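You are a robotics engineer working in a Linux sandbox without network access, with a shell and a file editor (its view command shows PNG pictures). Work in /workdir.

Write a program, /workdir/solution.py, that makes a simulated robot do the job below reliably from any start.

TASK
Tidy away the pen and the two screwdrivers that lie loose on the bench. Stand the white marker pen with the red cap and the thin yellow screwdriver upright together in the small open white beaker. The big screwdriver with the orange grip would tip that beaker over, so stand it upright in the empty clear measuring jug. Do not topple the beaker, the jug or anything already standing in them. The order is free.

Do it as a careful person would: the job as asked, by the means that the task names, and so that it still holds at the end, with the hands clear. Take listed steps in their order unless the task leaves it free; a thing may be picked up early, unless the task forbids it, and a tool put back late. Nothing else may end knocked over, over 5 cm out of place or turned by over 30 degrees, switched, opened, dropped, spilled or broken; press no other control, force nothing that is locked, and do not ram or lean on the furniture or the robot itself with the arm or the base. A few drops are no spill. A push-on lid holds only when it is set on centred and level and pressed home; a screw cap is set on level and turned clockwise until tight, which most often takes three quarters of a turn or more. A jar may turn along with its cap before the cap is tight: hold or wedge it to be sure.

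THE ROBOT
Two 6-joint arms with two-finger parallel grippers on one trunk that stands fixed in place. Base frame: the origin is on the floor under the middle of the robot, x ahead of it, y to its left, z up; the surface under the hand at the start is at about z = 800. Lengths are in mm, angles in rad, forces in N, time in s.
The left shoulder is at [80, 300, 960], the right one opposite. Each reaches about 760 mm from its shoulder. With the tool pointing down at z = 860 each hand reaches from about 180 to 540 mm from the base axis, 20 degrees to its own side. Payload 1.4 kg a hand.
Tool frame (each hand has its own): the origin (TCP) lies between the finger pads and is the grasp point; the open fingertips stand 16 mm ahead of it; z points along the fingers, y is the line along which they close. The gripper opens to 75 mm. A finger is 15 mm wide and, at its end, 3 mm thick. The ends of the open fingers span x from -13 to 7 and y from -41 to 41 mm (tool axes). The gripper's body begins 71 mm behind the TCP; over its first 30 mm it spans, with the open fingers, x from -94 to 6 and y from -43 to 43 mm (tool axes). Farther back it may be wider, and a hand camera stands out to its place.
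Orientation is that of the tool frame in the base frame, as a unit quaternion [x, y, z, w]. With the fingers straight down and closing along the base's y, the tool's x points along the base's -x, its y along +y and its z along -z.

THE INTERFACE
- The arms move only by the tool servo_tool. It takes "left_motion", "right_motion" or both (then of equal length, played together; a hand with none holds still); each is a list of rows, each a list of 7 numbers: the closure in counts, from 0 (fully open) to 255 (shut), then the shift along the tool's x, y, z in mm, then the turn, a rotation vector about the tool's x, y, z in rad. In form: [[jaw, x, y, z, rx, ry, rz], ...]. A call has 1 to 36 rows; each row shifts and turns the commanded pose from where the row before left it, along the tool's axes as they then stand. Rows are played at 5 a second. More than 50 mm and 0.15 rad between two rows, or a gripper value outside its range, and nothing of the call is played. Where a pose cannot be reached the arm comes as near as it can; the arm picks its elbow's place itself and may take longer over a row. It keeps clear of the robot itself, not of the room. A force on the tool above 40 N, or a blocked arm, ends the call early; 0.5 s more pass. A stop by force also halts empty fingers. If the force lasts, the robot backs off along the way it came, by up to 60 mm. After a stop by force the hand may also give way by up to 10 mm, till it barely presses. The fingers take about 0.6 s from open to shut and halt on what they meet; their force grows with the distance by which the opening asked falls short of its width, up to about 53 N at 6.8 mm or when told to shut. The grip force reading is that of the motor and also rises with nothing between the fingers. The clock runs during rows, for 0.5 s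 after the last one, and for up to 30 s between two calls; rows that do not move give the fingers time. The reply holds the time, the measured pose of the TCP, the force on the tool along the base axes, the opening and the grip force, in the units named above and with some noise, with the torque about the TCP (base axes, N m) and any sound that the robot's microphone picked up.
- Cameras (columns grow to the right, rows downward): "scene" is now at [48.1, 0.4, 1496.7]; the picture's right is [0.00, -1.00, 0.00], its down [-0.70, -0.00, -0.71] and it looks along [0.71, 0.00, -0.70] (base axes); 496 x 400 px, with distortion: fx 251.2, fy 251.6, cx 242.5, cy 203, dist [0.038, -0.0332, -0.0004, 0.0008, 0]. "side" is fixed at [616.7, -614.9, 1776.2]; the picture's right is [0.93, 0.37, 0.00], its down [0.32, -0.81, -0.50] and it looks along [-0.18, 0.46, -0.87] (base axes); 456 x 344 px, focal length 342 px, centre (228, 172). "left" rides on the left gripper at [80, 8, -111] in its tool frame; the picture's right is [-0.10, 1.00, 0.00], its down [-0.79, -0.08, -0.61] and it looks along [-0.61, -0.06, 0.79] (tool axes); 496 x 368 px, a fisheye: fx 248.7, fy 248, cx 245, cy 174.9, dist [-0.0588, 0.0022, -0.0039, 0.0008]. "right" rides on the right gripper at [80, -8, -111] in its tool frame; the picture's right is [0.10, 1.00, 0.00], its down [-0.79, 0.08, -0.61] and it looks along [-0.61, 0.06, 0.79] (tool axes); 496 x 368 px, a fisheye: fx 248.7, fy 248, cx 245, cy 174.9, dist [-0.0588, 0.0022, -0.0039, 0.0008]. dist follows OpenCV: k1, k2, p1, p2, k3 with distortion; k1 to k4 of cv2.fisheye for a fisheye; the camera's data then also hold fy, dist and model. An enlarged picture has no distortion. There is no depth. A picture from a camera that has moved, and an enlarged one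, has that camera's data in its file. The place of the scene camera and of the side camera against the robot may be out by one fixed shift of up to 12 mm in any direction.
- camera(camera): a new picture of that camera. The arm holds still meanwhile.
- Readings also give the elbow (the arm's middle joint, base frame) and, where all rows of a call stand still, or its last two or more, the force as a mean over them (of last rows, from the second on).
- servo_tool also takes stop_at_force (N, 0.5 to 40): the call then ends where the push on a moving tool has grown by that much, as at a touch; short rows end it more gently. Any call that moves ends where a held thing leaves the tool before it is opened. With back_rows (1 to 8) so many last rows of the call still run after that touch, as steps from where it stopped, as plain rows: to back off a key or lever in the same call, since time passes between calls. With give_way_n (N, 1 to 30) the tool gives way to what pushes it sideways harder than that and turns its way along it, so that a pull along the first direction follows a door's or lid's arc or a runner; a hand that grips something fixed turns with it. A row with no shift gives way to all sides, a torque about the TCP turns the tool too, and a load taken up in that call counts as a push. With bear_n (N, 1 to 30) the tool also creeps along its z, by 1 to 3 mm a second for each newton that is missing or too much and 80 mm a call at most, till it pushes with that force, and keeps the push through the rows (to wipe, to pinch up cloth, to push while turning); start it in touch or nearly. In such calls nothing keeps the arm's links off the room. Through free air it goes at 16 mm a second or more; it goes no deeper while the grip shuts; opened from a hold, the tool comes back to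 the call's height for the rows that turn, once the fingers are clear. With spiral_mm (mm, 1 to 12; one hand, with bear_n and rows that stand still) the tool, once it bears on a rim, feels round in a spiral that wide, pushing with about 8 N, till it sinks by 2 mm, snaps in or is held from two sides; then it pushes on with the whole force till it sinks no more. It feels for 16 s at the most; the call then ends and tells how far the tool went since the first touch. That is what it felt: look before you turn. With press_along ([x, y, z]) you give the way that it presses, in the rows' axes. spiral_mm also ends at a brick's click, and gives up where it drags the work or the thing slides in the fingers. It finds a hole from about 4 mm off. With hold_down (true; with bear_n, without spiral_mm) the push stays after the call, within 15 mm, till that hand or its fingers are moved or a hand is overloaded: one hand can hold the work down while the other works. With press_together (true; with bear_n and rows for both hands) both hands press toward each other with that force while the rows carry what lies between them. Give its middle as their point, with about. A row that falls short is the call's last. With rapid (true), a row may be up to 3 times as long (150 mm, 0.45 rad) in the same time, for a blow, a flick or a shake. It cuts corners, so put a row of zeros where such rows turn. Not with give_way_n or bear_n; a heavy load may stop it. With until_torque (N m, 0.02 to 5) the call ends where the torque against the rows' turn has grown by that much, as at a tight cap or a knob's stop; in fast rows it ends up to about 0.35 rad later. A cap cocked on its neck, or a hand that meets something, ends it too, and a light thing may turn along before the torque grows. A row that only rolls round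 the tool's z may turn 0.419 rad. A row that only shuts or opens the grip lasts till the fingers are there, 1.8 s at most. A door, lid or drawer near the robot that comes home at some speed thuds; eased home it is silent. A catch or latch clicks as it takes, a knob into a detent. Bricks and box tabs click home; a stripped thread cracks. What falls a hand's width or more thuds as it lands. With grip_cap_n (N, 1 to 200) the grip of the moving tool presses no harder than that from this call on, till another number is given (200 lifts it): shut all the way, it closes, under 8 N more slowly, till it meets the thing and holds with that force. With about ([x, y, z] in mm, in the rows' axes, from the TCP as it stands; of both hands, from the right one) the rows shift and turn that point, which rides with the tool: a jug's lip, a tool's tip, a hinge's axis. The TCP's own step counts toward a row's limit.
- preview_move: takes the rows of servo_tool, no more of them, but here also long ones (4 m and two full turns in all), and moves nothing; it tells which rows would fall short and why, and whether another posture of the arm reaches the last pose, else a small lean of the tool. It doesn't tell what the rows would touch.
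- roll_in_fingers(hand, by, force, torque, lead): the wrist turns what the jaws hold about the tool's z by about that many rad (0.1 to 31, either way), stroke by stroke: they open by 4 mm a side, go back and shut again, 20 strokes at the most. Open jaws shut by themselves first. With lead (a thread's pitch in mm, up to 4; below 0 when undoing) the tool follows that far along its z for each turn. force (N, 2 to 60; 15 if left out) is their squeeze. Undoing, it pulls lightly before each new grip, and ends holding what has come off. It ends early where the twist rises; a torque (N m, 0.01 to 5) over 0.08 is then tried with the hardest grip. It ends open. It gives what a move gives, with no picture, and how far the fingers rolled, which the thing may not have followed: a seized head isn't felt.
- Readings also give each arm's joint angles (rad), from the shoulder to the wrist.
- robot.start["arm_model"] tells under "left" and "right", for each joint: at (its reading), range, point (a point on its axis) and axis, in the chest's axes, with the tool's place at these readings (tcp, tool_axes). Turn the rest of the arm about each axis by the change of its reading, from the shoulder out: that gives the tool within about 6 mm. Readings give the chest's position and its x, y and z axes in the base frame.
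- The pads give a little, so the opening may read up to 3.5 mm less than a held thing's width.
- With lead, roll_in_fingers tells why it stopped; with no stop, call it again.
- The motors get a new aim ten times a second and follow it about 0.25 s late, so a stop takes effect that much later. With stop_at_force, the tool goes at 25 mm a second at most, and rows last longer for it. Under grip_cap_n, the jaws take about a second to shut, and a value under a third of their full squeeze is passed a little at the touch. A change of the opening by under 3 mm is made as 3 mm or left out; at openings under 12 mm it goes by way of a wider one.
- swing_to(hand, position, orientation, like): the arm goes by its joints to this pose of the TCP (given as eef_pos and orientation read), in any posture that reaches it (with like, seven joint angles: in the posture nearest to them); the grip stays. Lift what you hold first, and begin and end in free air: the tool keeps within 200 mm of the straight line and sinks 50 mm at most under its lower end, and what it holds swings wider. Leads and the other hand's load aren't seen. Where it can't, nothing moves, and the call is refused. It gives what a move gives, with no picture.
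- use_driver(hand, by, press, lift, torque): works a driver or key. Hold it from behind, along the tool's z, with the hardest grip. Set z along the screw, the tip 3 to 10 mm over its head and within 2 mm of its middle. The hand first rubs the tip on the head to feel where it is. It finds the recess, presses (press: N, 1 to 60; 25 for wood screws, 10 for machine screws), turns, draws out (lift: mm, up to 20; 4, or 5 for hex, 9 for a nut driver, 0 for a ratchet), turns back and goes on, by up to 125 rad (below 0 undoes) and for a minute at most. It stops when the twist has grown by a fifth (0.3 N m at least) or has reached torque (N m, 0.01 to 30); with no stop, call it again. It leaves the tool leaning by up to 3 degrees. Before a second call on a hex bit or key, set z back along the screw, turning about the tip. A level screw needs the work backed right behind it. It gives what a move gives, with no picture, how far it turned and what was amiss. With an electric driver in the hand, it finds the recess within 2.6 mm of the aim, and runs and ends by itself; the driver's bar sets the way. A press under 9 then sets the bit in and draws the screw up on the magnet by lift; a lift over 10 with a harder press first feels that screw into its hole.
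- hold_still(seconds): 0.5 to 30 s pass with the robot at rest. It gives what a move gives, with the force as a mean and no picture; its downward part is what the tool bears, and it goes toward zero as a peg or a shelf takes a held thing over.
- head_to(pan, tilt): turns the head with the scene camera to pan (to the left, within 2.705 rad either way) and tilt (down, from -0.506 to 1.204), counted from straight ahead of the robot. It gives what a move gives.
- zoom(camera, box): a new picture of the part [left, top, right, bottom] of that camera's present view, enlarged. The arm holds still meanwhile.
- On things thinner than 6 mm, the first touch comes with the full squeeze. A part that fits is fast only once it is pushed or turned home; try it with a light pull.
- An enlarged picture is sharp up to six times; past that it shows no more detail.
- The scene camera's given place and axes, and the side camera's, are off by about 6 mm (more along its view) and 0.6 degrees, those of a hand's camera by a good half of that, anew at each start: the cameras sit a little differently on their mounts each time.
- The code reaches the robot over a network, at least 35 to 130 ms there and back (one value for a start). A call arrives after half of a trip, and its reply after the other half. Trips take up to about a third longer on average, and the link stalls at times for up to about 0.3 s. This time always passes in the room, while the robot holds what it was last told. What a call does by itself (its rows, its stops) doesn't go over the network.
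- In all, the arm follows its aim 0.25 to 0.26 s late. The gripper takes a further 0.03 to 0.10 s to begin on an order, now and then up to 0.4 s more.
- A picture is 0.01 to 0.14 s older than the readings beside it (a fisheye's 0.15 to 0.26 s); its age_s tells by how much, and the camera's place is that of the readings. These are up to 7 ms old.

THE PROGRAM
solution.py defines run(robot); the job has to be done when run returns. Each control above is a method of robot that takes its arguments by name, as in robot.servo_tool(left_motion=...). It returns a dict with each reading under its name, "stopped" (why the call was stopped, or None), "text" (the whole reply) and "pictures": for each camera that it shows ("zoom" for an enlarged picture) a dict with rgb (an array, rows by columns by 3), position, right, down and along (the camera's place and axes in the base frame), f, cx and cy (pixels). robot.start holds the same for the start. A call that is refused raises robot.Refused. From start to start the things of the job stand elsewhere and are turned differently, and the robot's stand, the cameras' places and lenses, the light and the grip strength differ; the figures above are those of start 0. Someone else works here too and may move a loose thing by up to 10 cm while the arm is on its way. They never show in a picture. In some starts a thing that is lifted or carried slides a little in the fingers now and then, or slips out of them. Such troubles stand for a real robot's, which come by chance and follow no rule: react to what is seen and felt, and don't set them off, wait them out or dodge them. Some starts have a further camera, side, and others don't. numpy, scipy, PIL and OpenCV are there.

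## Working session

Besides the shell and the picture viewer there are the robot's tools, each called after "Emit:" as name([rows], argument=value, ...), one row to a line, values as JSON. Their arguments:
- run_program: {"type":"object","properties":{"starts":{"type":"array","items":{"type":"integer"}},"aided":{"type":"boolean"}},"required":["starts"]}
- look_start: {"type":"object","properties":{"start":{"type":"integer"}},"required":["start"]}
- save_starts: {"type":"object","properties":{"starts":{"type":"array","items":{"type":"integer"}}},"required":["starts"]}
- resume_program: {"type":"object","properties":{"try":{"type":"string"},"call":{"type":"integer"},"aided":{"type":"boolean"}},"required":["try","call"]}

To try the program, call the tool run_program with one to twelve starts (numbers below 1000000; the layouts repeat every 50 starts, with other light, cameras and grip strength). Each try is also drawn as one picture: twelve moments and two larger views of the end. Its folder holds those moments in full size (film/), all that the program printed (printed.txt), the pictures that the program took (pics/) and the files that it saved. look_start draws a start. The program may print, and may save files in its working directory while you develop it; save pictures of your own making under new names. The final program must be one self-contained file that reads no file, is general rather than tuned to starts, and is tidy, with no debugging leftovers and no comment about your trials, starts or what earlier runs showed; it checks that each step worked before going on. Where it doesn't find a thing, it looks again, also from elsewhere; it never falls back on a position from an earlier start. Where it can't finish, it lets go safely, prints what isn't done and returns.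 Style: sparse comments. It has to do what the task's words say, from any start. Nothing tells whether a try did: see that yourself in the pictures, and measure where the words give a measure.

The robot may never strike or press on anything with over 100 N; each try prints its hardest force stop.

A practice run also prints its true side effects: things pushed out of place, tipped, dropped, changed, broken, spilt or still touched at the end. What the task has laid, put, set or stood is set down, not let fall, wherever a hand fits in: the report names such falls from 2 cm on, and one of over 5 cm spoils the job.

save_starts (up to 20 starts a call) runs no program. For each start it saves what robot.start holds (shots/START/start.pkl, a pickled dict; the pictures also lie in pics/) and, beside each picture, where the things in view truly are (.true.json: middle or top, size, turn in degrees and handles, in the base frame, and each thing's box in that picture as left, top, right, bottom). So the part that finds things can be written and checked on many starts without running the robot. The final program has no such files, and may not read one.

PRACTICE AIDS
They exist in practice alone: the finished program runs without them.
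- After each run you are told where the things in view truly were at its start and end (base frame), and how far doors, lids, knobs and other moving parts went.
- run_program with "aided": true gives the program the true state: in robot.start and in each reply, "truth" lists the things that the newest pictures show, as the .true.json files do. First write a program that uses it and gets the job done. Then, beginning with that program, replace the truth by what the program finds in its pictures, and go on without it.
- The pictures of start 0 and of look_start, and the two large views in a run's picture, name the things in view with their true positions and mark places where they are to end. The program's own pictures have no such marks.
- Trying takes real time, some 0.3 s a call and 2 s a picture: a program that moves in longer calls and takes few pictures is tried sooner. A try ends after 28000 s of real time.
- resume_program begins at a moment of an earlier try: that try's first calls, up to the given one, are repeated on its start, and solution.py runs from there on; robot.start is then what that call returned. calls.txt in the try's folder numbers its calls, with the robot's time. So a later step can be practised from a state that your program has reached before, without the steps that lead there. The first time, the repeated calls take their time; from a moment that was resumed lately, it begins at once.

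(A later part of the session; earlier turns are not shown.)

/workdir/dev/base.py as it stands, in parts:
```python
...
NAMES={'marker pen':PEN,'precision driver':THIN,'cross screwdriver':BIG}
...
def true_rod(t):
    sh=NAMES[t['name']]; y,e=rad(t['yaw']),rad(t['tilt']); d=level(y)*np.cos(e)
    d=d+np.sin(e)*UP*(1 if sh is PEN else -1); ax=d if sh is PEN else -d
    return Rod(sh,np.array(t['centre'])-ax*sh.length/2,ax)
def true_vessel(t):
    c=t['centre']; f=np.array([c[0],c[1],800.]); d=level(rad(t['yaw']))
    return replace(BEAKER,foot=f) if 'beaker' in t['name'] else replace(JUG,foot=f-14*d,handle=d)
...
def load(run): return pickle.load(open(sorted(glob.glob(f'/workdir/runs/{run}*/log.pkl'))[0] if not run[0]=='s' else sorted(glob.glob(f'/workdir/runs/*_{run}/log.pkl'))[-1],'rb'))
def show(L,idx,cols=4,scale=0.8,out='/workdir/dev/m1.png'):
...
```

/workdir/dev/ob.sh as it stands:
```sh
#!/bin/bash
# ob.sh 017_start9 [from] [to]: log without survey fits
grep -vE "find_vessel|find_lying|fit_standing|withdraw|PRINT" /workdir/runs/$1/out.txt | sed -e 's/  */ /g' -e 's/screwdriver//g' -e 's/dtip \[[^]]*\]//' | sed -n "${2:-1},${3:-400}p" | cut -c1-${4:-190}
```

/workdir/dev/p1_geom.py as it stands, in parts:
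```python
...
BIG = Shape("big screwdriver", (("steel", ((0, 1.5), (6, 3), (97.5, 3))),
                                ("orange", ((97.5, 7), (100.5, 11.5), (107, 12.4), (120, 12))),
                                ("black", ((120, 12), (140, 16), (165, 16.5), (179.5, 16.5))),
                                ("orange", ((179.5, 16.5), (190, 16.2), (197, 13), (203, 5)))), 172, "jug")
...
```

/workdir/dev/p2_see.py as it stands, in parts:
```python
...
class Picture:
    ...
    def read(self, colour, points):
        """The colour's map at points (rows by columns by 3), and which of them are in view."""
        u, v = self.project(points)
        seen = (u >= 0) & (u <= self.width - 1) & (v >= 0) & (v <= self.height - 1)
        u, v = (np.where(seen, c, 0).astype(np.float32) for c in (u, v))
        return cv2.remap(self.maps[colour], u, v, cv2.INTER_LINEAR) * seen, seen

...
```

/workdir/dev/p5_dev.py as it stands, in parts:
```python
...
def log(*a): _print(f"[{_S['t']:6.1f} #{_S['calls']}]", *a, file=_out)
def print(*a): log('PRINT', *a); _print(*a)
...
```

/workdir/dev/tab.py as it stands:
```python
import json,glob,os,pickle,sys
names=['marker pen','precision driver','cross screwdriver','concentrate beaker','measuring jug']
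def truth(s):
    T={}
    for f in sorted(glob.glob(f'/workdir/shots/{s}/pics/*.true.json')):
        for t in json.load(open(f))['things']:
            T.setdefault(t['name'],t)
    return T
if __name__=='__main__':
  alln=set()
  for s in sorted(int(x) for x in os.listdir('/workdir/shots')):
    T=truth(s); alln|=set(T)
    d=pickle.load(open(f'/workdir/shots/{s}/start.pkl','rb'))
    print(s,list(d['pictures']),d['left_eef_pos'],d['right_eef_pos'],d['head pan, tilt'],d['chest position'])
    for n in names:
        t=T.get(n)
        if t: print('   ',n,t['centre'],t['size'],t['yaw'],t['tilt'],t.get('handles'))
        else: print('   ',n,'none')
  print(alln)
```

```bash
cd /workdir/dev; cat base.py; cat sh.py; cat ed.py; ls /workdir/runs/018_start14 /workdir/runs/018_start14/film
```

```text
import sys,time,pickle,glob; sys.path.insert(0,'/workdir/dev')
from tab import truth
for f in ('p1_geom','p2_see','p3_plan'): exec(compile(open(f'/workdir/dev/{f}.py').read(),f,'exec'))
NAMES={'marker pen':PEN,'precision driver':THIN,'cross screwdriver':BIG}
np.set_printoptions(precision=1,suppress=True,linewidth=170)
def true_rod(t):
    sh=NAMES[t['name']]; y,e=rad(t['yaw']),rad(t['tilt']); d=level(y)*np.cos(e)
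    d=d+np.sin(e)*UP*(1 if sh is PEN else -1); ax=d if sh is PEN else -d
    return Rod(sh,np.array(t['centre'])-ax*sh.length/2,ax)
def true_vessel(t):
    c=t['centre']; f=np.array([c[0],c[1],800.]); d=level(rad(t['yaw']))
    return replace(BEAKER,foot=f) if 'beaker' in t['name'] else replace(JUG,foot=f-14*d,handle=d)
def draw(pic,things,scale=1.0,gamma=0.8):
    im=cv2.resize((255*(pic.data['rgb'][...,::-1]/255.)**gamma).astype(np.uint8),None,fx=scale,fy=scale,interpolation=cv2.INTER_CUBIC)
    def line(P,col=(0,255,0)):
        u,v=pic.project(np.array(P)); 
        cv2.polylines(im,[np.rint(((np.c_[u,v].clip(-3e3,3e3)+.5)*scale-.5)*8).astype(np.int32)],False,col,1,cv2.LINE_AA,3)
    for t in things:
        if isinstance(t,Rod):
            n=unit(np.cross(t.axis,t.tip-pic.eye)); m=np.cross(n,t.axis); o=t.shape.outline
            for sg in(-1,1): line(t.at(o[:,0])+sg*o[:,1:]*n)
            a=np.linspace(0,6.3,20)[:,None]
            for c,pts in t.shape.sections:
                for s,r in (pts[0],pts[-1]): line(t.at(s)+r*(np.cos(a)*n+np.sin(a)*m),(255,255,0))
        else:
            c=level(np.linspace(0,6.3,40)); line(t.foot+t.foot_radius*c); line(t.rim+t.rim_radius*c)
            if t.handle is not None: line([t.foot+r*t.handle+h*UP for r,h in((60,130),(93,130),(93,35))])
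    return im
def sheet(ims,cols,out='/workdir/dev/m1.png'):
    h=max(i.shape[0] for i in ims); w=max(i.shape[1] for i in ims); M=np.zeros(((len(ims)+cols-1)//cols*h,cols*w,3),np.uint8)
    for k,i in enumerate(ims): M[k//cols*h:k//cols*h+i.shape[0],k%cols*w:k%cols*w+i.shape[1]]=i
    cv2.imwrite(out,M)
SH={s.name:s for s in SHAPES}
def unpic(d):
    d=dict(d); d['rgb']=cv2.imdecode(d['rgb'],1); return Picture(d)
def unrod(t): return Rod(SH[t[0]].reversed() if t[1] else SH[t[0]],t[2],t[3])
def unves(t): return replace(BEAKER if t[0]=='beaker' else JUG,foot=t[1],handle=t[2])
class FakeArm:
    def __init__(s,h): s.hand=h; s.q=PARKED; s.width=75
    def balls(s): return arm_balls(s.hand,s.q,s.width)
def world_from(e):
    w=World({h:FakeArm(h) for h in SIDE}); pics=[unpic(p) for p in e['pics']]
    for t in e['things']:
        if len(t)==4: w.rods[t[0]]=unrod(t)
        else: w.vessels[t[0]]=unves(t)
    w.bench=BenchMap(pics,[*w.rods.values(),*w.vessels.values()]); w.eye=pics[0].eye; return w
def load(run): return pickle.load(open(sorted(glob.glob(f'/workdir/runs/{run}*/log.pkl'))[0] if not run[0]=='s' else sorted(glob.glob(f'/workdir/runs/*_{run}/log.pkl'))[-1],'rb'))
def show(L,idx,cols=4,scale=0.8,out='/workdir/dev/m1.png'):
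    ims=[]
    for i in idx:
        e=L[i]
        if e['tag']=='map': ims+=[draw(unpic(p),[unrod(t) if len(t)==4 else unves(t) for t in e['things']],scale) for p in e['pics']]; continue
        im=draw(unpic(e['pic']),[unrod(e['fit']) if 'fit' in e else unves(e['vessel'])],scale)
        cv2.putText(im,f"{i} {e['tag']} {e['q']:.2f}",(4,14),0,0.45,(0,255,255),1); ims.append(im)
        ims+=[draw(unpic(p),[unrod(e['fit'])],scale) for p in e.get('more',[])]
    sheet(ims,cols,out)
exec(open('/workdir/dev/base.py').read())
# usage: sh.py cols scale run:i,j,k ...
ims=[]
for a in sys.argv[3:]:
    run,idx=a.split(':'); L=load(run)
    for i in map(int,idx.split(',')):
        e=L[i]; sc=float(sys.argv[2])
        if e['tag']=='map': ims+=[draw(unpic(p),[unrod(t) if len(t)==4 else unves(t) for t in e['things']],sc) for p in e['pics']]; continue
        im=draw(unpic(e['pic']),[unrod(e['fit']) if 'fit' in e else unves(e['vessel'])],sc)
        cv2.putText(im,f"{run} {i} {e['tag']} {e['q']:.2f}",(4,14),0,0.45,(0,255,255),1); ims.append(im)
sheet(ims,int(sys.argv[1]))
def sub(f, a, b):
    s=open(f).read(); assert s.count(a)==1, (f,a,s.count(a)); open(f,'w').write(s.replace(a,b))
def cut(f, a, b, new):
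    s=open(f).read(); i=s.index(a); j=s.index(b,i+1) if b else len(s); open(f,'w').write(s[:i]+new+s[j:])
/workdir/runs/018_start14:
calls.txt
film
film.png
log.pkl
out.txt
pics
printed.txt
solution.py

/workdir/runs/018_start14/film:
00_0s.png
01_14s.png
02_56s.png
03_72s.png
04_94s.png
05_126s.png
06_165s.png
07_220s.png
08_260s.png
09_305s.png
10_380s.png
11_422s.png
```

```bash
cd /workdir/dev; cat > sv.py <<'E'
exec(open('/workdir/dev/base.py').read())
# usage: sv.py run cols scale i,j,k
L=load(sys.argv[1]); show(L,[int(i) for i in sys.argv[4].split(',')],int(sys.argv[2]),float(sys.argv[3]))
E
python sv.py 018_start14 4 0.9 125,135,141,156
```

```text
(no output)
```

View /workdir/dev/m1.png

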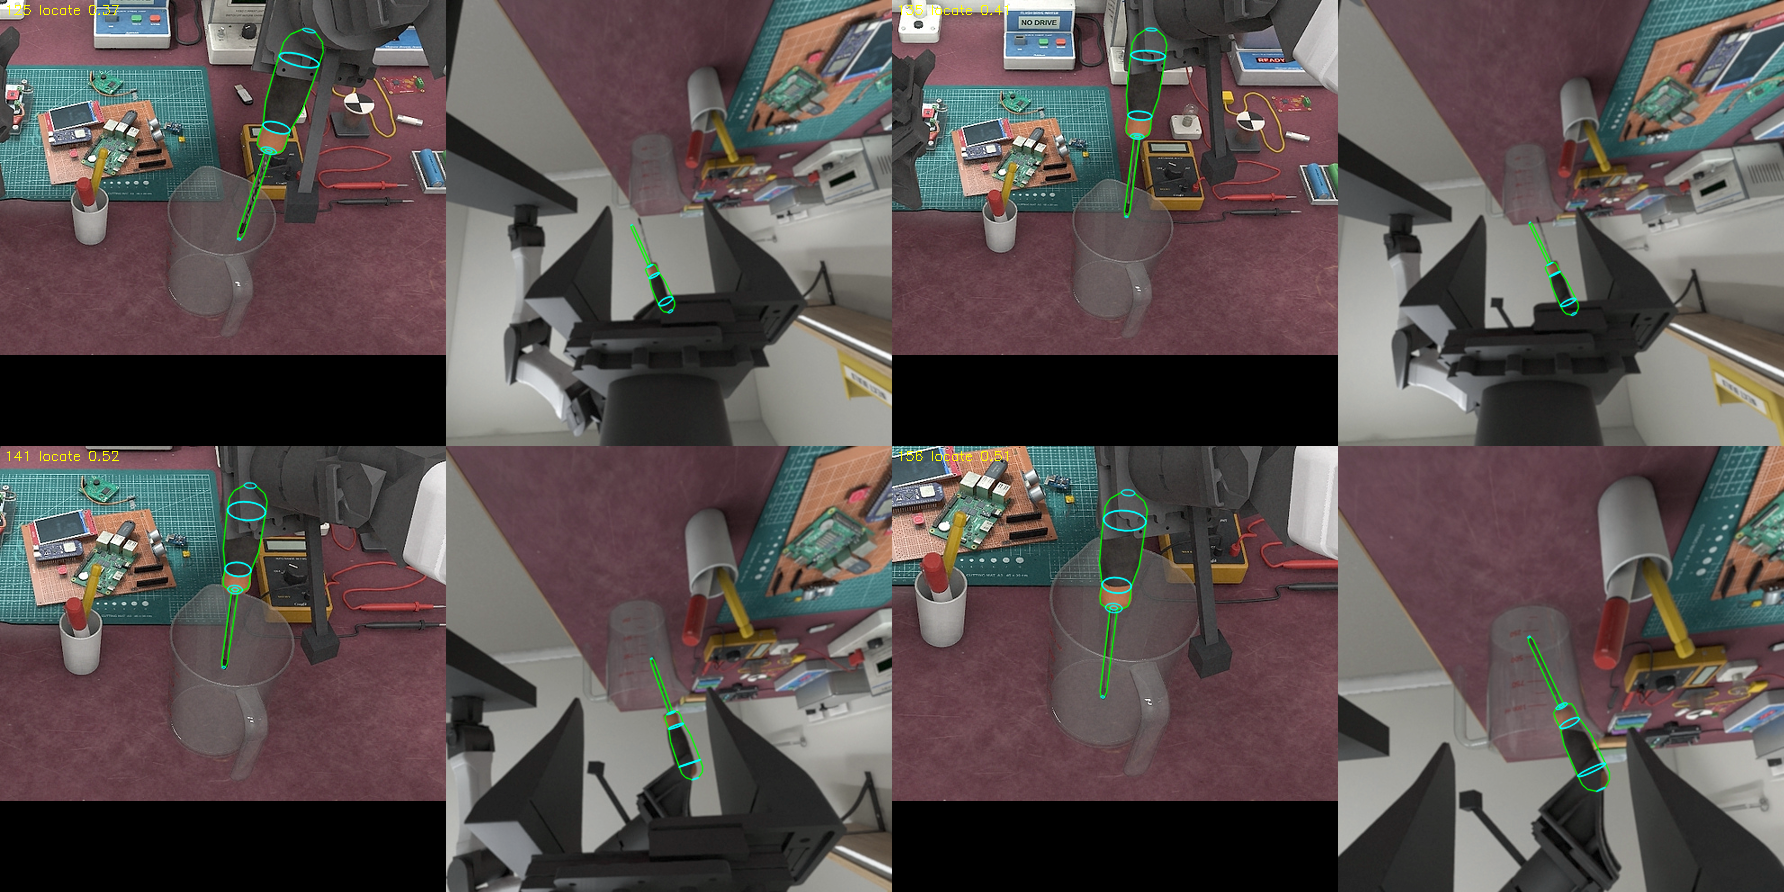

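View /workdir/runs/018_start14/film/11_422s.png

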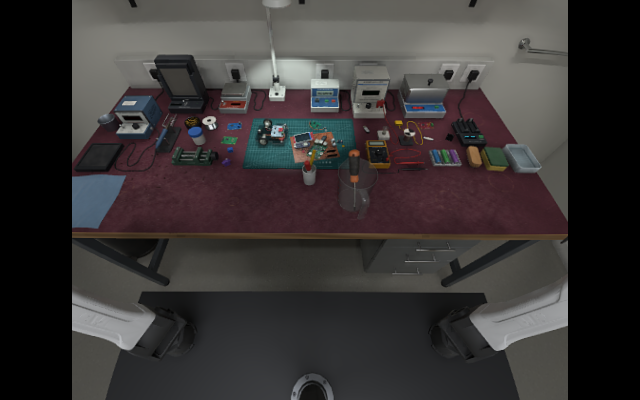

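```bash
cd /workdir/dev; cat > t19.py <<'E'
exec(open('/workdir/dev/base.py').read())
import os
# end state of BIG and of beaker rods, against the release state
for d in sorted(glob.glob('/workdir/runs/01[2-9]_*')+glob.glob('/workdir/runs/0[2-9]*')):
    if not os.path.exists(d+'/log.pkl'): continue
    if len(sys.argv)>1 and not any(d.split('/')[-1].startswith(a) for a in sys.argv[1:]): continue
    L=pickle.load(open(d+'/log.pkl','rb'))
    T=L[-1]['truth']
    if 'measuring jug' not in T: continue
    out=d.split('/')[-1]
    for n,vn in (('cross screwdriver','measuring jug'),):
        loc=[e for e in L if e['tag']=='locate' and e['fit'][0]==NAMES[n].name]
        if not loc: continue
        t0=loc[-1]['truth']; v=true_vessel(T[vn]); r=true_rod(T[n]); r0=true_rod(t0[n])
        ang=lambda a: np.degrees(np.arctan2(a[1],a[0]))
        print(out,'release tip',r0.tip-v.foot,'lean %.0f dir %.0f'%(np.degrees(np.arccos(r0.axis[2])),ang(r0.axis)),'| end tip',r.tip-v.foot,'lean %.0f dir %.0f'%(np.degrees(np.arccos(r.axis[2])),ang(r.axis)),'spout dir %.0f'%ang(-v.handle), 'z',T[n]['centre'][2])
E
python t19.py
```

```text
018_start11 release tip [-11.9   3.5   7.9] lean 17 dir -25 | end tip [-13.2   4.2   7.6] lean 20 dir -26 spout dir -180 z 903.0
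018_start14 release tip [-11.1  -2.   12.2] lean 21 dir 4 | end tip [-43.3  -1.7   4.1] lean 30 dir 6 spout dir 10 z 892.0
018_start16 release tip [-8.9 -3.4 11.5] lean 18 dir 30 | end tip [-10.4  -5.2   7. ] lean 19 dir 30 spout dir -126 z 903.0
018_start9 release tip [-14.5  -4.1  10.6] lean 20 dir 4 | end tip [-14.2  -3.2   8.2] lean 21 dir 4 spout dir 78 z 903.0
```

```bash
cd /workdir/dev; ./ob.sh 018_start16 1 400 175 | grep -vE "check_vessel|set_opening" | grep -E "big|jug|SETBACK" | head -70
```

```text
[ 13.5 #15] survey left ['marker pen', 'thin ', 'big '] shift [0. 0. 0.] (3.7s)
[ 108.4 #99] survey left ['thin ', 'big '] shift [0. 0. 0.] (3.1s)
[ 168.9 #142] survey left ['thin ', 'big '] shift [0. 0. 0.] (3.2s)
[ 184.9 #147] come_over SETBACK the thin  is not where it was
[ 197.0 #157] survey left ['thin ', 'big '] shift [0. 0. 0.] (3.0s)
[ 267.5 #220] lower_in SETBACK the thin  met something on its way into the beaker
[ 324.7 #302] survey left ['big '] shift [0. 0. 0.] (2.9s)
[ 324.7 #302] choose_grasp big  right turned=False slant 12 cost 0.22 later 0.37 lay None (0.4s)
[ 333.9 #306] come_over big  q 0.74 d [ -3.5 -18.7 -1.3] ang 0.5 err [ 1.7 -1.8 0.2] #141
[ 337.1 #310] come_over big  q 0.75 d [-1.9 -3.5 2. ] ang 0.2 err [-0.1 -5.3 2.2] #142
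[ 345.9 #320] pick big  q 0.77 d [-1.5 2.2 -1.7] ang 0.4 err [-1.8 -3.1 3.2] #143
[ 350.6 #324] see_in_hand big  q 0.76 d [3.5 0.2 0.8] ang 4.5 err [-1.2 -1.4 1.8] #144
[ 373.7 #332] aim_camera jug q 0.55 turn [-3.2 -0.5 -0.4] range 1.8 #145
[ 374.9 #334] see_in_hand big  q 0.67 d [-0.4 -1.4 -1.2] ang 0.8 err [-1.2 3.2 5.6] #146
[ 374.9 #337] aim_camera jug q 0.50 turn [-3.2 -1.5 -1.1] range 3.6 #148
[ 374.9 #337] locate big  q 0.35 d [ 11.8 -18.9 -4.3] ang 2.3 relerr [ 4. -2.5 -2.4] tip [-41.9 -15.7 167.1] ax [0.32, -0.05] views 2 #149
[ 378.4 #342] aim_camera jug q 0.56 turn [-3.2 -0.6 -0.4] range 1.7 #150
[ 379.6 #344] see_in_hand big  q 0.70 d [-0.1 0.6 -0.3] ang 0.7 err [-0.8 2.6 5.1] #151
[ 379.6 #347] aim_camera jug q 0.49 turn [-3.3 -1.9 -1.2] range 4.7 #153
[ 379.6 #347] locate big  q 0.36 d [ 10.2 -19. -2.7] ang 2.9 relerr [ 6.4 -2.9 -2.5] tip [-35.7 -19. 163.8] ax [0.28, -0.02] views 2 #154
[ 381.8 #351] aim_camera jug q 0.53 turn [-3.9 -0.7 1. ] range 13.0 #156
[ 381.8 #351] locate big  q 0.33 d [-1.5 2.1 2.1] ang 3.2 relerr [ 0.5 -1.1 0.6] tip [-13.2 2.6 174. ] ax [0.35, -0.01] views 2 #157
[ 381.8 #351] lower_in SETBACK the big  doesn't come to rest over the jug
[ 386.4 #356] aim_camera jug q 0.54 turn [-3.7 0.2 2. ] range 13.9 #158
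[ 387.7 #358] see_in_hand big  q 0.71 d [-0.1 -0.3 -0.6] ang 0.0 err [ 0.7 -0.8 5.2] #159
[ 387.7 #361] aim_camera jug q 0.51 turn [-3.5 -1.1 1.3] range 12.0 #161
[ 387.7 #361] locate big  q 0.32 d [ 0.5 3.5 -3.1] ang 4.7 relerr [ 1.5 -0.6 -1.3] tip [-56.2 -5.4 161.2] ax [0.33, 0.1] views 2 #162
[ 391.2 #366] aim_camera jug q 0.58 turn [-3.6 0. 2. ] range 15.7 #163
[ 392.4 #368] see_in_hand big  q 0.73 d [ 0.1 -0.3 -0. ] ang 0.5 err [0.5 0.3 5. ] #164
[ 392.4 #371] aim_camera jug q 0.49 turn [-3.6 -1.7 1.2] range 11.5 #166
[ 392.4 #371] locate big  q 0.32 d [-0.3 3.5 -3.5] ang 3.2 relerr [ 4.6 -0.2 -3. ] tip [-49. -6.2 158.1] ax [0.29, 0.1] views 2 #167
[ 395.9 #376] aim_camera jug q 0.60 turn [-3.6 0.3 2.1] range 14.4 #168
[ 397.0 #378] see_in_hand big  q 0.71 d [-0.1 0.1 -0.2] ang 0.1 err [0.3 0.4 5.3] #169
[ 397.0 #381] aim_camera jug q 0.51 turn [-3.6 -1.5 1.1] range 10.7 #171
[ 397.0 #381] locate big  q 0.33 d [-0.8 3.1 -2.9] ang 3.3 relerr [ 4.3 -0.3 -2.3] tip [-48.3 -6.1 158.6] ax [0.28, 0.1] views 2 #172
[ 400.6 #386] aim_camera jug q 0.57 turn [-3.7 -0.7 1.6] range 13.3 #173
[ 401.8 #388] see_in_hand big  q 0.72 d [ 0. -0.1 -0. ] ang 0.1 err [0.3 0.2 5.3] #174
[ 401.8 #391] aim_camera jug q 0.51 turn [-3.6 -1.4 1.2] range 11.4 #176
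[ 401.8 #391] locate big  q 0.34 d [-1.7 3.5 -2.3] ang 3.2 relerr [ 3.9 -0.4 -1.8] tip [-48.3 -6.2 158.9] ax [0.28, 0.1] views 2 #177
[ 401.8 #391] bring_over_vessel SETBACK the big  is not seen well at the jug
[ 405.4 #396] aim_camera jug q 0.56 turn [-3.7 -0.7 1.6] range 13.2 #178
[ 406.5 #398] see_in_hand big  q 0.71 d [-0. 0.3 0.3] ang 0.0 err [0.5 0.7 5.6] #179
[ 406.5 #401] aim_camera jug q 0.51 turn [-3.6 -1.4 1.2] range 12.3 #181
[ 406.5 #401] locate big  q 0.34 d [-1.3 3.4 -2.1] ang 3.0 relerr [ 3.3 -0.5 -1. ] tip [-50.1 -8.1 160.1] ax [0.29, 0.1] views 2 #182
[ 410.0 #406] aim_camera jug q 0.58 turn [-3.8 -0.3 1.6] range 11.7 #183
[ 411.2 #408] see_in_hand big  q 0.71 d [-0. 0. -0.] ang 0.1 err [0.6 0.4 5.6] #184
[ 411.2 #411] aim_camera jug q 0.51 turn [-3.6 -1.5 1.1] range 12.3 #186
[ 411.2 #411] locate big  q 0.34 d [-1. 2.7 -2.6] ang 3.8 relerr [ 4.1 -0.5 -1.7] tip [-48.4 -7.1 159. ] ax [0.28, 0.09] views 2 #187
[ 415.1 #416] aim_camera jug q 0.59 turn [-3.7 -0.5 1.5] range 13.8 #188
[ 416.2 #418] see_in_hand big  q 0.71 d [0. 0.3 0.4] ang 0.1 err [0.8 0.7 6. ] #189
[ 416.2 #421] aim_camera jug q 0.51 turn [-3.6 -1.2 1.2] range 12.3 #191
[ 416.2 #421] locate big  q 0.34 d [-2.3 2.6 -1.9] ang 3.9 relerr [ 3.4 0.1 -0.7] tip [-48.5 -6.4 159.8] ax [0.27, 0.09] views 2 #192
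[ 420.0 #426] aim_camera jug q 0.57 turn [-3.7 -0.5 1.6] range 13.5 #193
[ 421.2 #428] see_in_hand big  q 0.70 d [ 0.1 -0.4 -0.3] ang 0.3 err [-0.3 0.6 5.9] #194
[ 421.2 #431] aim_camera jug q 0.52 turn [-3.7 -1.1 1.2] range 11.3 #196
[ 421.2 #431] locate big  q 0.34 d [-2.3 3.2 -1. ] ang 3.5 relerr [ 1.6 -0.2 -0.7] tip [-50. -6.7 161.1] ax [0.28, 0.09] views 2 #197
[ 421.2 #431] bring_over_vessel SETBACK the big  is not seen well at the jug
[ 421.2 #431] stand SETBACK the big  is not seen well at the jug
[ 436.7 #437] see_in_hand big  q 0.73 d [ 0.9 -1.6 0.2] ang 0.2 err [-1.5 -3.2 4. ] #198
[ 460.1 #457] survey left ['big '] shift [0. 0. 0.] (2.9s)
[ 460.1 #457] choose_grasp big  right turned=False slant 12 cost 0.23 later 0.37 lay None (0.5s)
[ 469.8 #461] come_over big  q 0.70 d [ -3.3 -18.7 -2.3] ang 0.6 err [ 2.2 -1.6 -0.8] #210
[ 472.3 #464] come_over big  q 0.74 d [-1.9 -3.4 3.5] ang 0.1 err [ 0.4 -5. 2.7] #211
[ 480.7 #473] pick big  q 0.77 d [-1.8 1.2 -0.5] ang 0.2 err [-1.5 -3.8 4. ] #212
[ 484.9 #477] see_in_hand big  q 0.73 d [3.4 1. 0.7] ang 1.1 err [-1.7 -2.5 2.8] #213
[ 507.8 #485] aim_camera jug q 0.57 turn [-3.2 -1.3 -0.8] range 2.1 #214
[ 508.9 #487] see_in_hand big  q 0.66 d [-0.2 -0.6 -0.7] ang 0.4 err [-0.8 2.7 5.1] #215
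[ 508.9 #490] aim_camera jug q 0.50 turn [-3.2 -1.1 -0.8] range 4.5 #217
[ 508.9 #490] locate big  q 0.35 d [ 8.7 -18.5 -1.6] ang 2.7 relerr [ 3. -2.3 -0.9] tip [-38.2 -15.9 166.7] ax [0.29, -0.03] views 2 #218
[ 511.2 #494] aim_camera jug q 0.52 turn [-4.1 -0.7 0.8] range 10.4 #220
```

```bash
cd /workdir/dev; ./ob.sh 018_start9 1 400 175 | grep -B8 -A2 SETBACK | head -40; for s in 9 11 16; do echo == $s; ./ob.sh 018_start$s 1 500 175 | grep -E "locate (marker|thin)|steer" | sed -e 's/ d \[[^]]*\]//' -e 's/^\[[^]]*\]//' | head -42; done
```

```text
[ 14.0 #15] survey left ['marker pen', 'thin ', 'big '] shift [0. 0. 0.] (4.0s)
[ 14.0 #15] choose_grasp marker pen left turned=False slant 26 cost 0.43 later 0.50 lay None (0.9s)
[ 26.3 #19] come_over marker pen q 0.83 d [ -2.6 6.6 -17.6] ang 2.0 err [ -4.4 -10.5 -17.6] #9
[ 26.3 #19] choose_grasp marker pen left turned=False slant 19 cost 0.14 later 0.23 lay None (0.6s)
[ 30.2 #23] come_over marker pen q 0.88 d [-2.5 0.9 0.5] ang 0.2 err [ -6.9 -9.6 -17.2] #10
[ 31.7 #24] come_over (2.6s)
[ 40.8 #34] descend height -9.1 off [ 0.7 -0.4 -9.1] lag [ -3.5 1.7 -15. ] (0.0s)
[ 41.6 #36] pick marker pen q 0.00 d [0. 0. 0.] ang 0.0 err [-14.9 -70.6 -25.2] #11
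[ 41.6 #36] pick SETBACK the marker pen is not between the fingers
[ 49.1 #45] survey left ['marker pen', 'thin ', 'big '] shift [0. 0. 0.] (4.1s)
[ 49.1 #45] choose_grasp marker pen left turned=False slant 26 cost 0.04 later 0.50 lay None (1.2s)
== 9
 locate marker pen q 0.58 ang 5.6 relerr [-0.1 1.6 -1.4] tip [-31.5 31.4 101.2] ax [0.04, -0.01] views 2 #29
 locate marker pen q 0.63 ang 0.7 relerr [ 0.9 2. -2.1] tip [-0.2 1.1 95.7] ax [0.08, -0.05] views 2 #32
 locate marker pen q 0.65 ang 0.9 relerr [ 0.7 2.5 -2.2] tip [-1.4 0.3 84.8] ax [0.11, -0.06] views 2 #35
 steer 83 views 2 droop -11.8 (0.7s)
 locate marker pen q 0.77 ang 1.6 relerr [-0.1 1.2 -0.8] tip [-0.2 0.6 41.2] ax [0.09, -0.08] views 2 #38
 locate marker pen q 0.77 ang 0.8 relerr [ 0.4 1.1 -0.7] tip [-0.3 -1.1 36.2] ax [0.08, -0.07] views 2 #41
 locate marker pen q 0.73 ang 0.6 relerr [ 0. 1. -1.3] tip [-0.3 -0.9 39.7] ax [0.11, -0.05] views 2 #44
 steer 36 views 2 droop -13.7 (1.1s)
 locate marker pen q 0.83 ang 1.9 relerr [0.2 2. 0.1] tip [ 3.8 0.7 11. ] ax [0.08, -0.07] views 2 #47
 locate marker pen q 0.82 ang 0.5 relerr [ 0.8 2.5 -0.7] tip [ 2.9 -0.2 8.2] ax [0.09, -0.06] views 2 #50
 steer 7 views 2 droop -14.1 (0.8s)
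 locate marker pen q 0.83 ang 1.3 relerr [ 0.8 2.9 -0.7] tip [5. 1.5 4.2] ax [0.07, -0.08] views 2 #53
 locate thin  q 0.67 ang 4.1 relerr [0.6 3.4 1.3] tip [ -1.3 64.8 107.6] ax [-0.17, 0.16] views 2 #85
 locate thin  q 0.72 ang 0.5 relerr [0.4 1.6 0.6] tip [-13.5 2.2 91. ] ax [-0.16, 0.04] views 2 #90
 locate thin  q 0.71 ang 0.6 relerr [1. 2.1 1.6] tip [-8.7 8.4 87.3] ax [-0.19, 0.03] views 2 #93
 steer 83 views 2 droop -12.6 (0.7s)
 locate thin  q 0.75 ang 0.2 relerr [-0. 0.3 0.2] tip [ 1.5 9.8 40.2] ax [-0.21, 0.02] views 2 #96
 steer 36 views 2 droop -12.8 (0.3s)
 locate thin  q 0.79 ang 0.9 relerr [-0. 0.6 0.7] tip [ 9.4 11.4 8.9] ax [-0.22, 0.02] views 2 #99
 locate thin  q 0.81 ang 0.1 relerr [-0.9 0.3 0.6] tip [ 5. 11.2 8.2] ax [-0.18, 0.02] views 2 #102
 steer 7 views 2 droop -11.9 (0.6s)
 locate thin  q 0.83 ang 0.8 relerr [-0.8 0.6 0.9] tip [ 4.8 11.8 5.4] ax [-0.18, 0.01] views 2 #105
 steer 152 views 2 droop -5.9 (1.5s)
 steer 74 views 0 droop 2.8 (1.5s)
 steer 7 views 2 droop -2.6 (1.4s)
== 11
 locate marker pen q 0.75 ang 3.2 relerr [ 5.3 3.6 -4.3] tip [-33.3 46.4 94.1] ax [0.13, -0.1] views 2 #17
 locate marker pen q 0.67 ang 0.6 relerr [ 2.6 2.4 -2.3] tip [-6.3 5. 97.6] ax [0.06, -0.1] views 2 #20
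 locate marker pen q 0.71 ang 0.1 relerr [ 1.9 1.4 -0.8] tip [-2.8 0.8 82.1] ax [0.06, -0.09] views 2 #23
 locate marker pen q 0.71 ang 1.6 relerr [ 1.9 2.1 -2.2] tip [ 1.8 0.2 85.6] ax [0.02, -0.09] views 2 #26
 steer 83 views 2 droop -5.0 (1.1s)
 locate marker pen q 0.79 ang 0.5 relerr [ 1.6 1.2 -0.9] tip [ 4.9 -1.6 39.9] ax [0.01, -0.09] views 2 #29
 locate marker pen q 0.81 ang 0.8 relerr [0.7 0.3 0.1] tip [ 1. -2.1 37. ] ax [0.04, -0.1] views 2 #32
 steer 36 views 2 droop -6.9 (0.6s)
 locate marker pen q 0.84 ang 2.4 relerr [-1.1 -0. -0.7] tip [-1.4 -4. 10.3] ax [0.08, -0.09] views 2 #35
 locate marker pen q 0.85 ang 0.9 relerr [-0.2 -0.5 -1.9] tip [-0.3 -3.8 9.1] ax [0.08, -0.08] views 2 #38
 steer 7 views 2 droop -6.1 (0.7s)
 locate marker pen q 0.87 ang 1.1 relerr [-0.6 0.1 -0.4] tip [ 0.6 -3.3 4.5] ax [0.06, -0.08] views 2 #41
 locate thin  q 0.75 ang 4.6 relerr [ 4.2 4.1 -2.5] tip [-56.8 32.9 94.4] ax [0.0, 0.11] views 2 #59
 locate thin  q 0.76 ang 0.7 relerr [2.3 2.1 0.9] tip [-14.8 10.5 101.7] ax [0.03, 0.09] views 2 #64
 locate thin  q 0.76 ang 0.8 relerr [1.5 2.2 1.4] tip [-12.8 8.1 87.1] ax [0.04, 0.08] views 2 #67
 steer 83 views 2 droop -7.7 (0.7s)
 locate thin  q 0.80 ang 1.4 relerr [1.3 1.5 1.8] tip [-8.5 7.9 39.4] ax [0.03, 0.06] views 2 #70
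 locate thin  q 0.81 ang 1.6 relerr [-0.8 0.2 2.5] tip [-12. 5.7 37.2] ax [0.02, 0.07] views 2 #73
 steer 36 views 2 droop -8.5 (0.7s)
 locate thin  q 0.81 ang 0.8 relerr [1.5 0.8 0.4] tip [-6.7 8.1 8.1] ax [0.03, 0.07] views 2 #76
 locate thin  q 0.78 ang 2.0 relerr [0.3 1.3 2. ] tip [-11.5 3.4 10.1] ax [0.06, 0.12] views 2 #79
 locate thin  q 0.78 ang 0.8 relerr [ 0.4 0.9 -0.2] tip [-10. 6.8 8.9] ax [0.08, 0.09] views 2 #82
 steer 7 views 2 droop -5.9 (1.1s)
 locate thin  q 0.80 ang 1.7 relerr [ 1. 2.4 -2.3] tip [-12.5 4.8 2.9] ax [0.1, 0.1] views 2 #85
 steer 152 views 2 droop 17.1 (1.9s)
 steer 74 views 0 droop 19.5 (1.5s)
 steer 7 views 2 droop 19.0 (0.9s)
== 16
 locate marker pen q 0.76 ang 4.1 relerr [ 1.1 -0.8 -1.6] tip [-31.9 36.9 85.6] ax [0.12, -0.07] views 2 #17
 locate marker pen q 0.77 ang 0.1 relerr [ 1.5 -0.9 -1.2] tip [-3.1 5.7 94.7] ax [0.1, -0.05] views 2 #20
 locate marker pen q 0.72 ang 0.2 relerr [ 1.2 -0.7 -1.1] tip [-0.7 0.1 85.7] ax [0.09, -0.06] views 2 #23
 steer 83 views 2 droop 15.6 (0.7s)
 locate marker pen q 0.70 ang 1.7 relerr [-1.1 -0.7 0.8] tip [ 2.4 -0.4 40.5] ax [0.05, -0.06] views 2 #26
 steer 36 views 2 droop 14.6 (0.3s)
 locate marker pen q 0.68 ang 1.0 relerr [ 0.1 0.3 -0.4] tip [ 7.3 -1.5 8.2] ax [0.06, -0.05] views 2 #29
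 locate marker pen q 0.70 ang 0.6 relerr [-0.7 -0.4 -0. ] tip [ 1.6 -0.3 9.8] ax [0.08, -0.06] views 2 #32
 steer 7 views 2 droop 13.4 (0.7s)
 locate marker pen q 0.70 ang 1.7 relerr [-0.9 -0. 1.5] tip [4.6 0.8 6.3] ax [0.05, -0.07] views 2 #35
 locate thin  q 0.76 ang 1.9 relerr [1.4 0.3 0.9] tip [-47. 27.8 81.3] ax [0.19, 0.15] views 2 #77
 locate thin  q 0.79 ang 1.0 relerr [-0.1 -0.7 2. ] tip [-2.8 8.4 96.7] ax [0.18, 0.19] views 2 #82
 locate thin  q 0.78 ang 0.3 relerr [ 1. -0.7 1.9] tip [-5.6 6.3 87. ] ax [0.21, 0.19] views 2 #85
 steer 83 views 2 droop 17.7 (0.6s)
 locate thin  q 0.72 ang 1.8 relerr [ 0.1 -0.2 1.1] tip [-12.7 4.5 38.6] ax [0.25, 0.17] views 2 #88
 locate thin  q 0.73 ang 0.7 relerr [-0.2 0.4 1.4] tip [-12.4 1.7 37.8] ax [0.22, 0.2] views 2 #91
 locate thin  q 0.70 ang 2.2 relerr [1.8 0.4 1. ] tip [-9.8 0.4 40. ] ax [0.24, 0.22] views 2 #94
 steer 36 views 2 droop 21.0 (1.0s)
 locate thin  q 0.78 ang 2.7 relerr [-0.4 -0.8 2. ] tip [-41.2 37.4 75.6] ax [0.01, -0.03] views 2 #99
 locate thin  q 0.74 ang 1.0 relerr [ 0.1 -0.7 2.5] tip [-4.4 -0.8 96.6] ax [0.19, 0.2] views 2 #104
 locate thin  q 0.76 ang 0.2 relerr [ 0.1 -0.6 3. ] tip [-5.7 4.3 88.3] ax [0.21, 0.2] views 2 #107
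 locate thin  q 0.75 ang 0.6 relerr [ 0.5 -0.8 1.8] tip [-5.3 6.3 87. ] ax [0.21, 0.18] views 2 #110
 steer 83 views 2 droop 18.2 (1.1s)
 locate thin  q 0.73 ang 0.6 relerr [-1.5 -0.3 2.3] tip [-10.1 5.4 39.3] ax [0.21, 0.17] views 2 #113
 locate thin  q 0.71 ang 0.6 relerr [-0.5 -0.6 2.3] tip [-10.5 3.6 36.5] ax [0.22, 0.18] views 2 #116
 locate thin  q 0.71 ang 1.1 relerr [-0. 0.2 2.8] tip [-10.9 2.5 37.4] ax [0.23, 0.2] views 2 #119
 steer 36 views 2 droop 19.1 (1.0s)
 locate thin  q 0.70 ang 0.4 relerr [-1.3 -0.4 1.2] tip [-16.2 -1.1 9.7] ax [0.23, 0.2] views 2 #122
 locate thin  q 0.67 ang 0.6 relerr [-1. -0.1 1.8] tip [-15.5 0.7 6.1] ax [0.22, 0.19] views 2 #125
 locate thin  q 0.70 ang 1.1 relerr [-1.3 -0.9 1.4] tip [-12. -1. 8.6] ax [0.2, 0.2] views 2 #128
 steer 7 views 2 droop 20.8 (0.9s)
 locate thin  q 0.67 ang 1.0 relerr [-2.1 -0.9 1.8] tip [-11.7 -2.1 7.9] ax [0.2, 0.2] views 2 #131
 steer 152 views 0 droop 6.7 (0.4s)
 steer 152 views 0 droop 5.6 (0.3s)
 steer 152 views 2 droop 6.7 (0.5s)
 steer 74 views 2 droop 12.6 (1.0s)
 steer 7 views 2 droop 10.9 (1.0s)
```

```bash
cd /workdir/dev; python sv.py 018_start16 4 0.9 149,157,94,131; ./ob.sh 018_start16 1 400 175 | grep -B14 "met something" | grep -v aim_camera
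```

```text
[ 252.7 #199] locate thin  q 0.78 d [-0.7 -0.3 0.6] ang 0.3 relerr [ 1. -0.7 1.9] tip [-5.6 6.3 87. ] ax [0.21, 0.19] views 2 #85
[ 252.7 #199] steer 83 views 2 droop 17.7 (0.6s)
[ 257.2 #203] descend height 36.4 off [ 4. 1.3 36.4] lag [ 0.7 -0.6 -3.6] (0.0s)
[ 257.2 #204] check_vessel beaker q 0.89 d [ 0.5 -0.5 0. ] at [537.7 103.3 800. ] err [-2.3 -6.7] #86
[ 257.2 #206] locate thin  q 0.72 d [ 2.1 0.5 -1.1] ang 1.8 relerr [ 0.1 -0.2 1.1] tip [-12.7 4.5 38.6] ax [0.25, 0.17] views 2 #88
[ 260.4 #210] check_vessel beaker q 0.85 d [-0.4 -0. 0. ] at [535.2 102.7 800. ] err [-4.8 -7.3] #89
[ 260.4 #212] locate thin  q 0.73 d [-1.2 0.3 -0.8] ang 0.7 relerr [-0.2 0.4 1.4] tip [-12.4 1.7 37.8] ax [0.22, 0.2] views 2 #91
[ 261.8 #214] check_vessel beaker q 0.88 d [ 0.4 -0.1 0. ] at [536.8 102.3 800. ] err [-3.2 -7.7] #92
[ 261.8 #216] locate thin  q 0.70 d [ 3.7 0.8 -1.4] ang 2.2 relerr [1.8 0.4 1. ] tip [-9.8 0.4 40. ] ax [0.24, 0.22] views 2 #94
[ 261.8 #216] steer 36 views 2 droop 21.0 (1.0s)
[ 264.9 #219] descend height 27.8 off [ 4.8 1.1 27.8] lag [-0.4 -1. -3.8] (0.0s)
[ 267.5 #220] lower_in SETBACK the thin  met something on its way into the beaker
```

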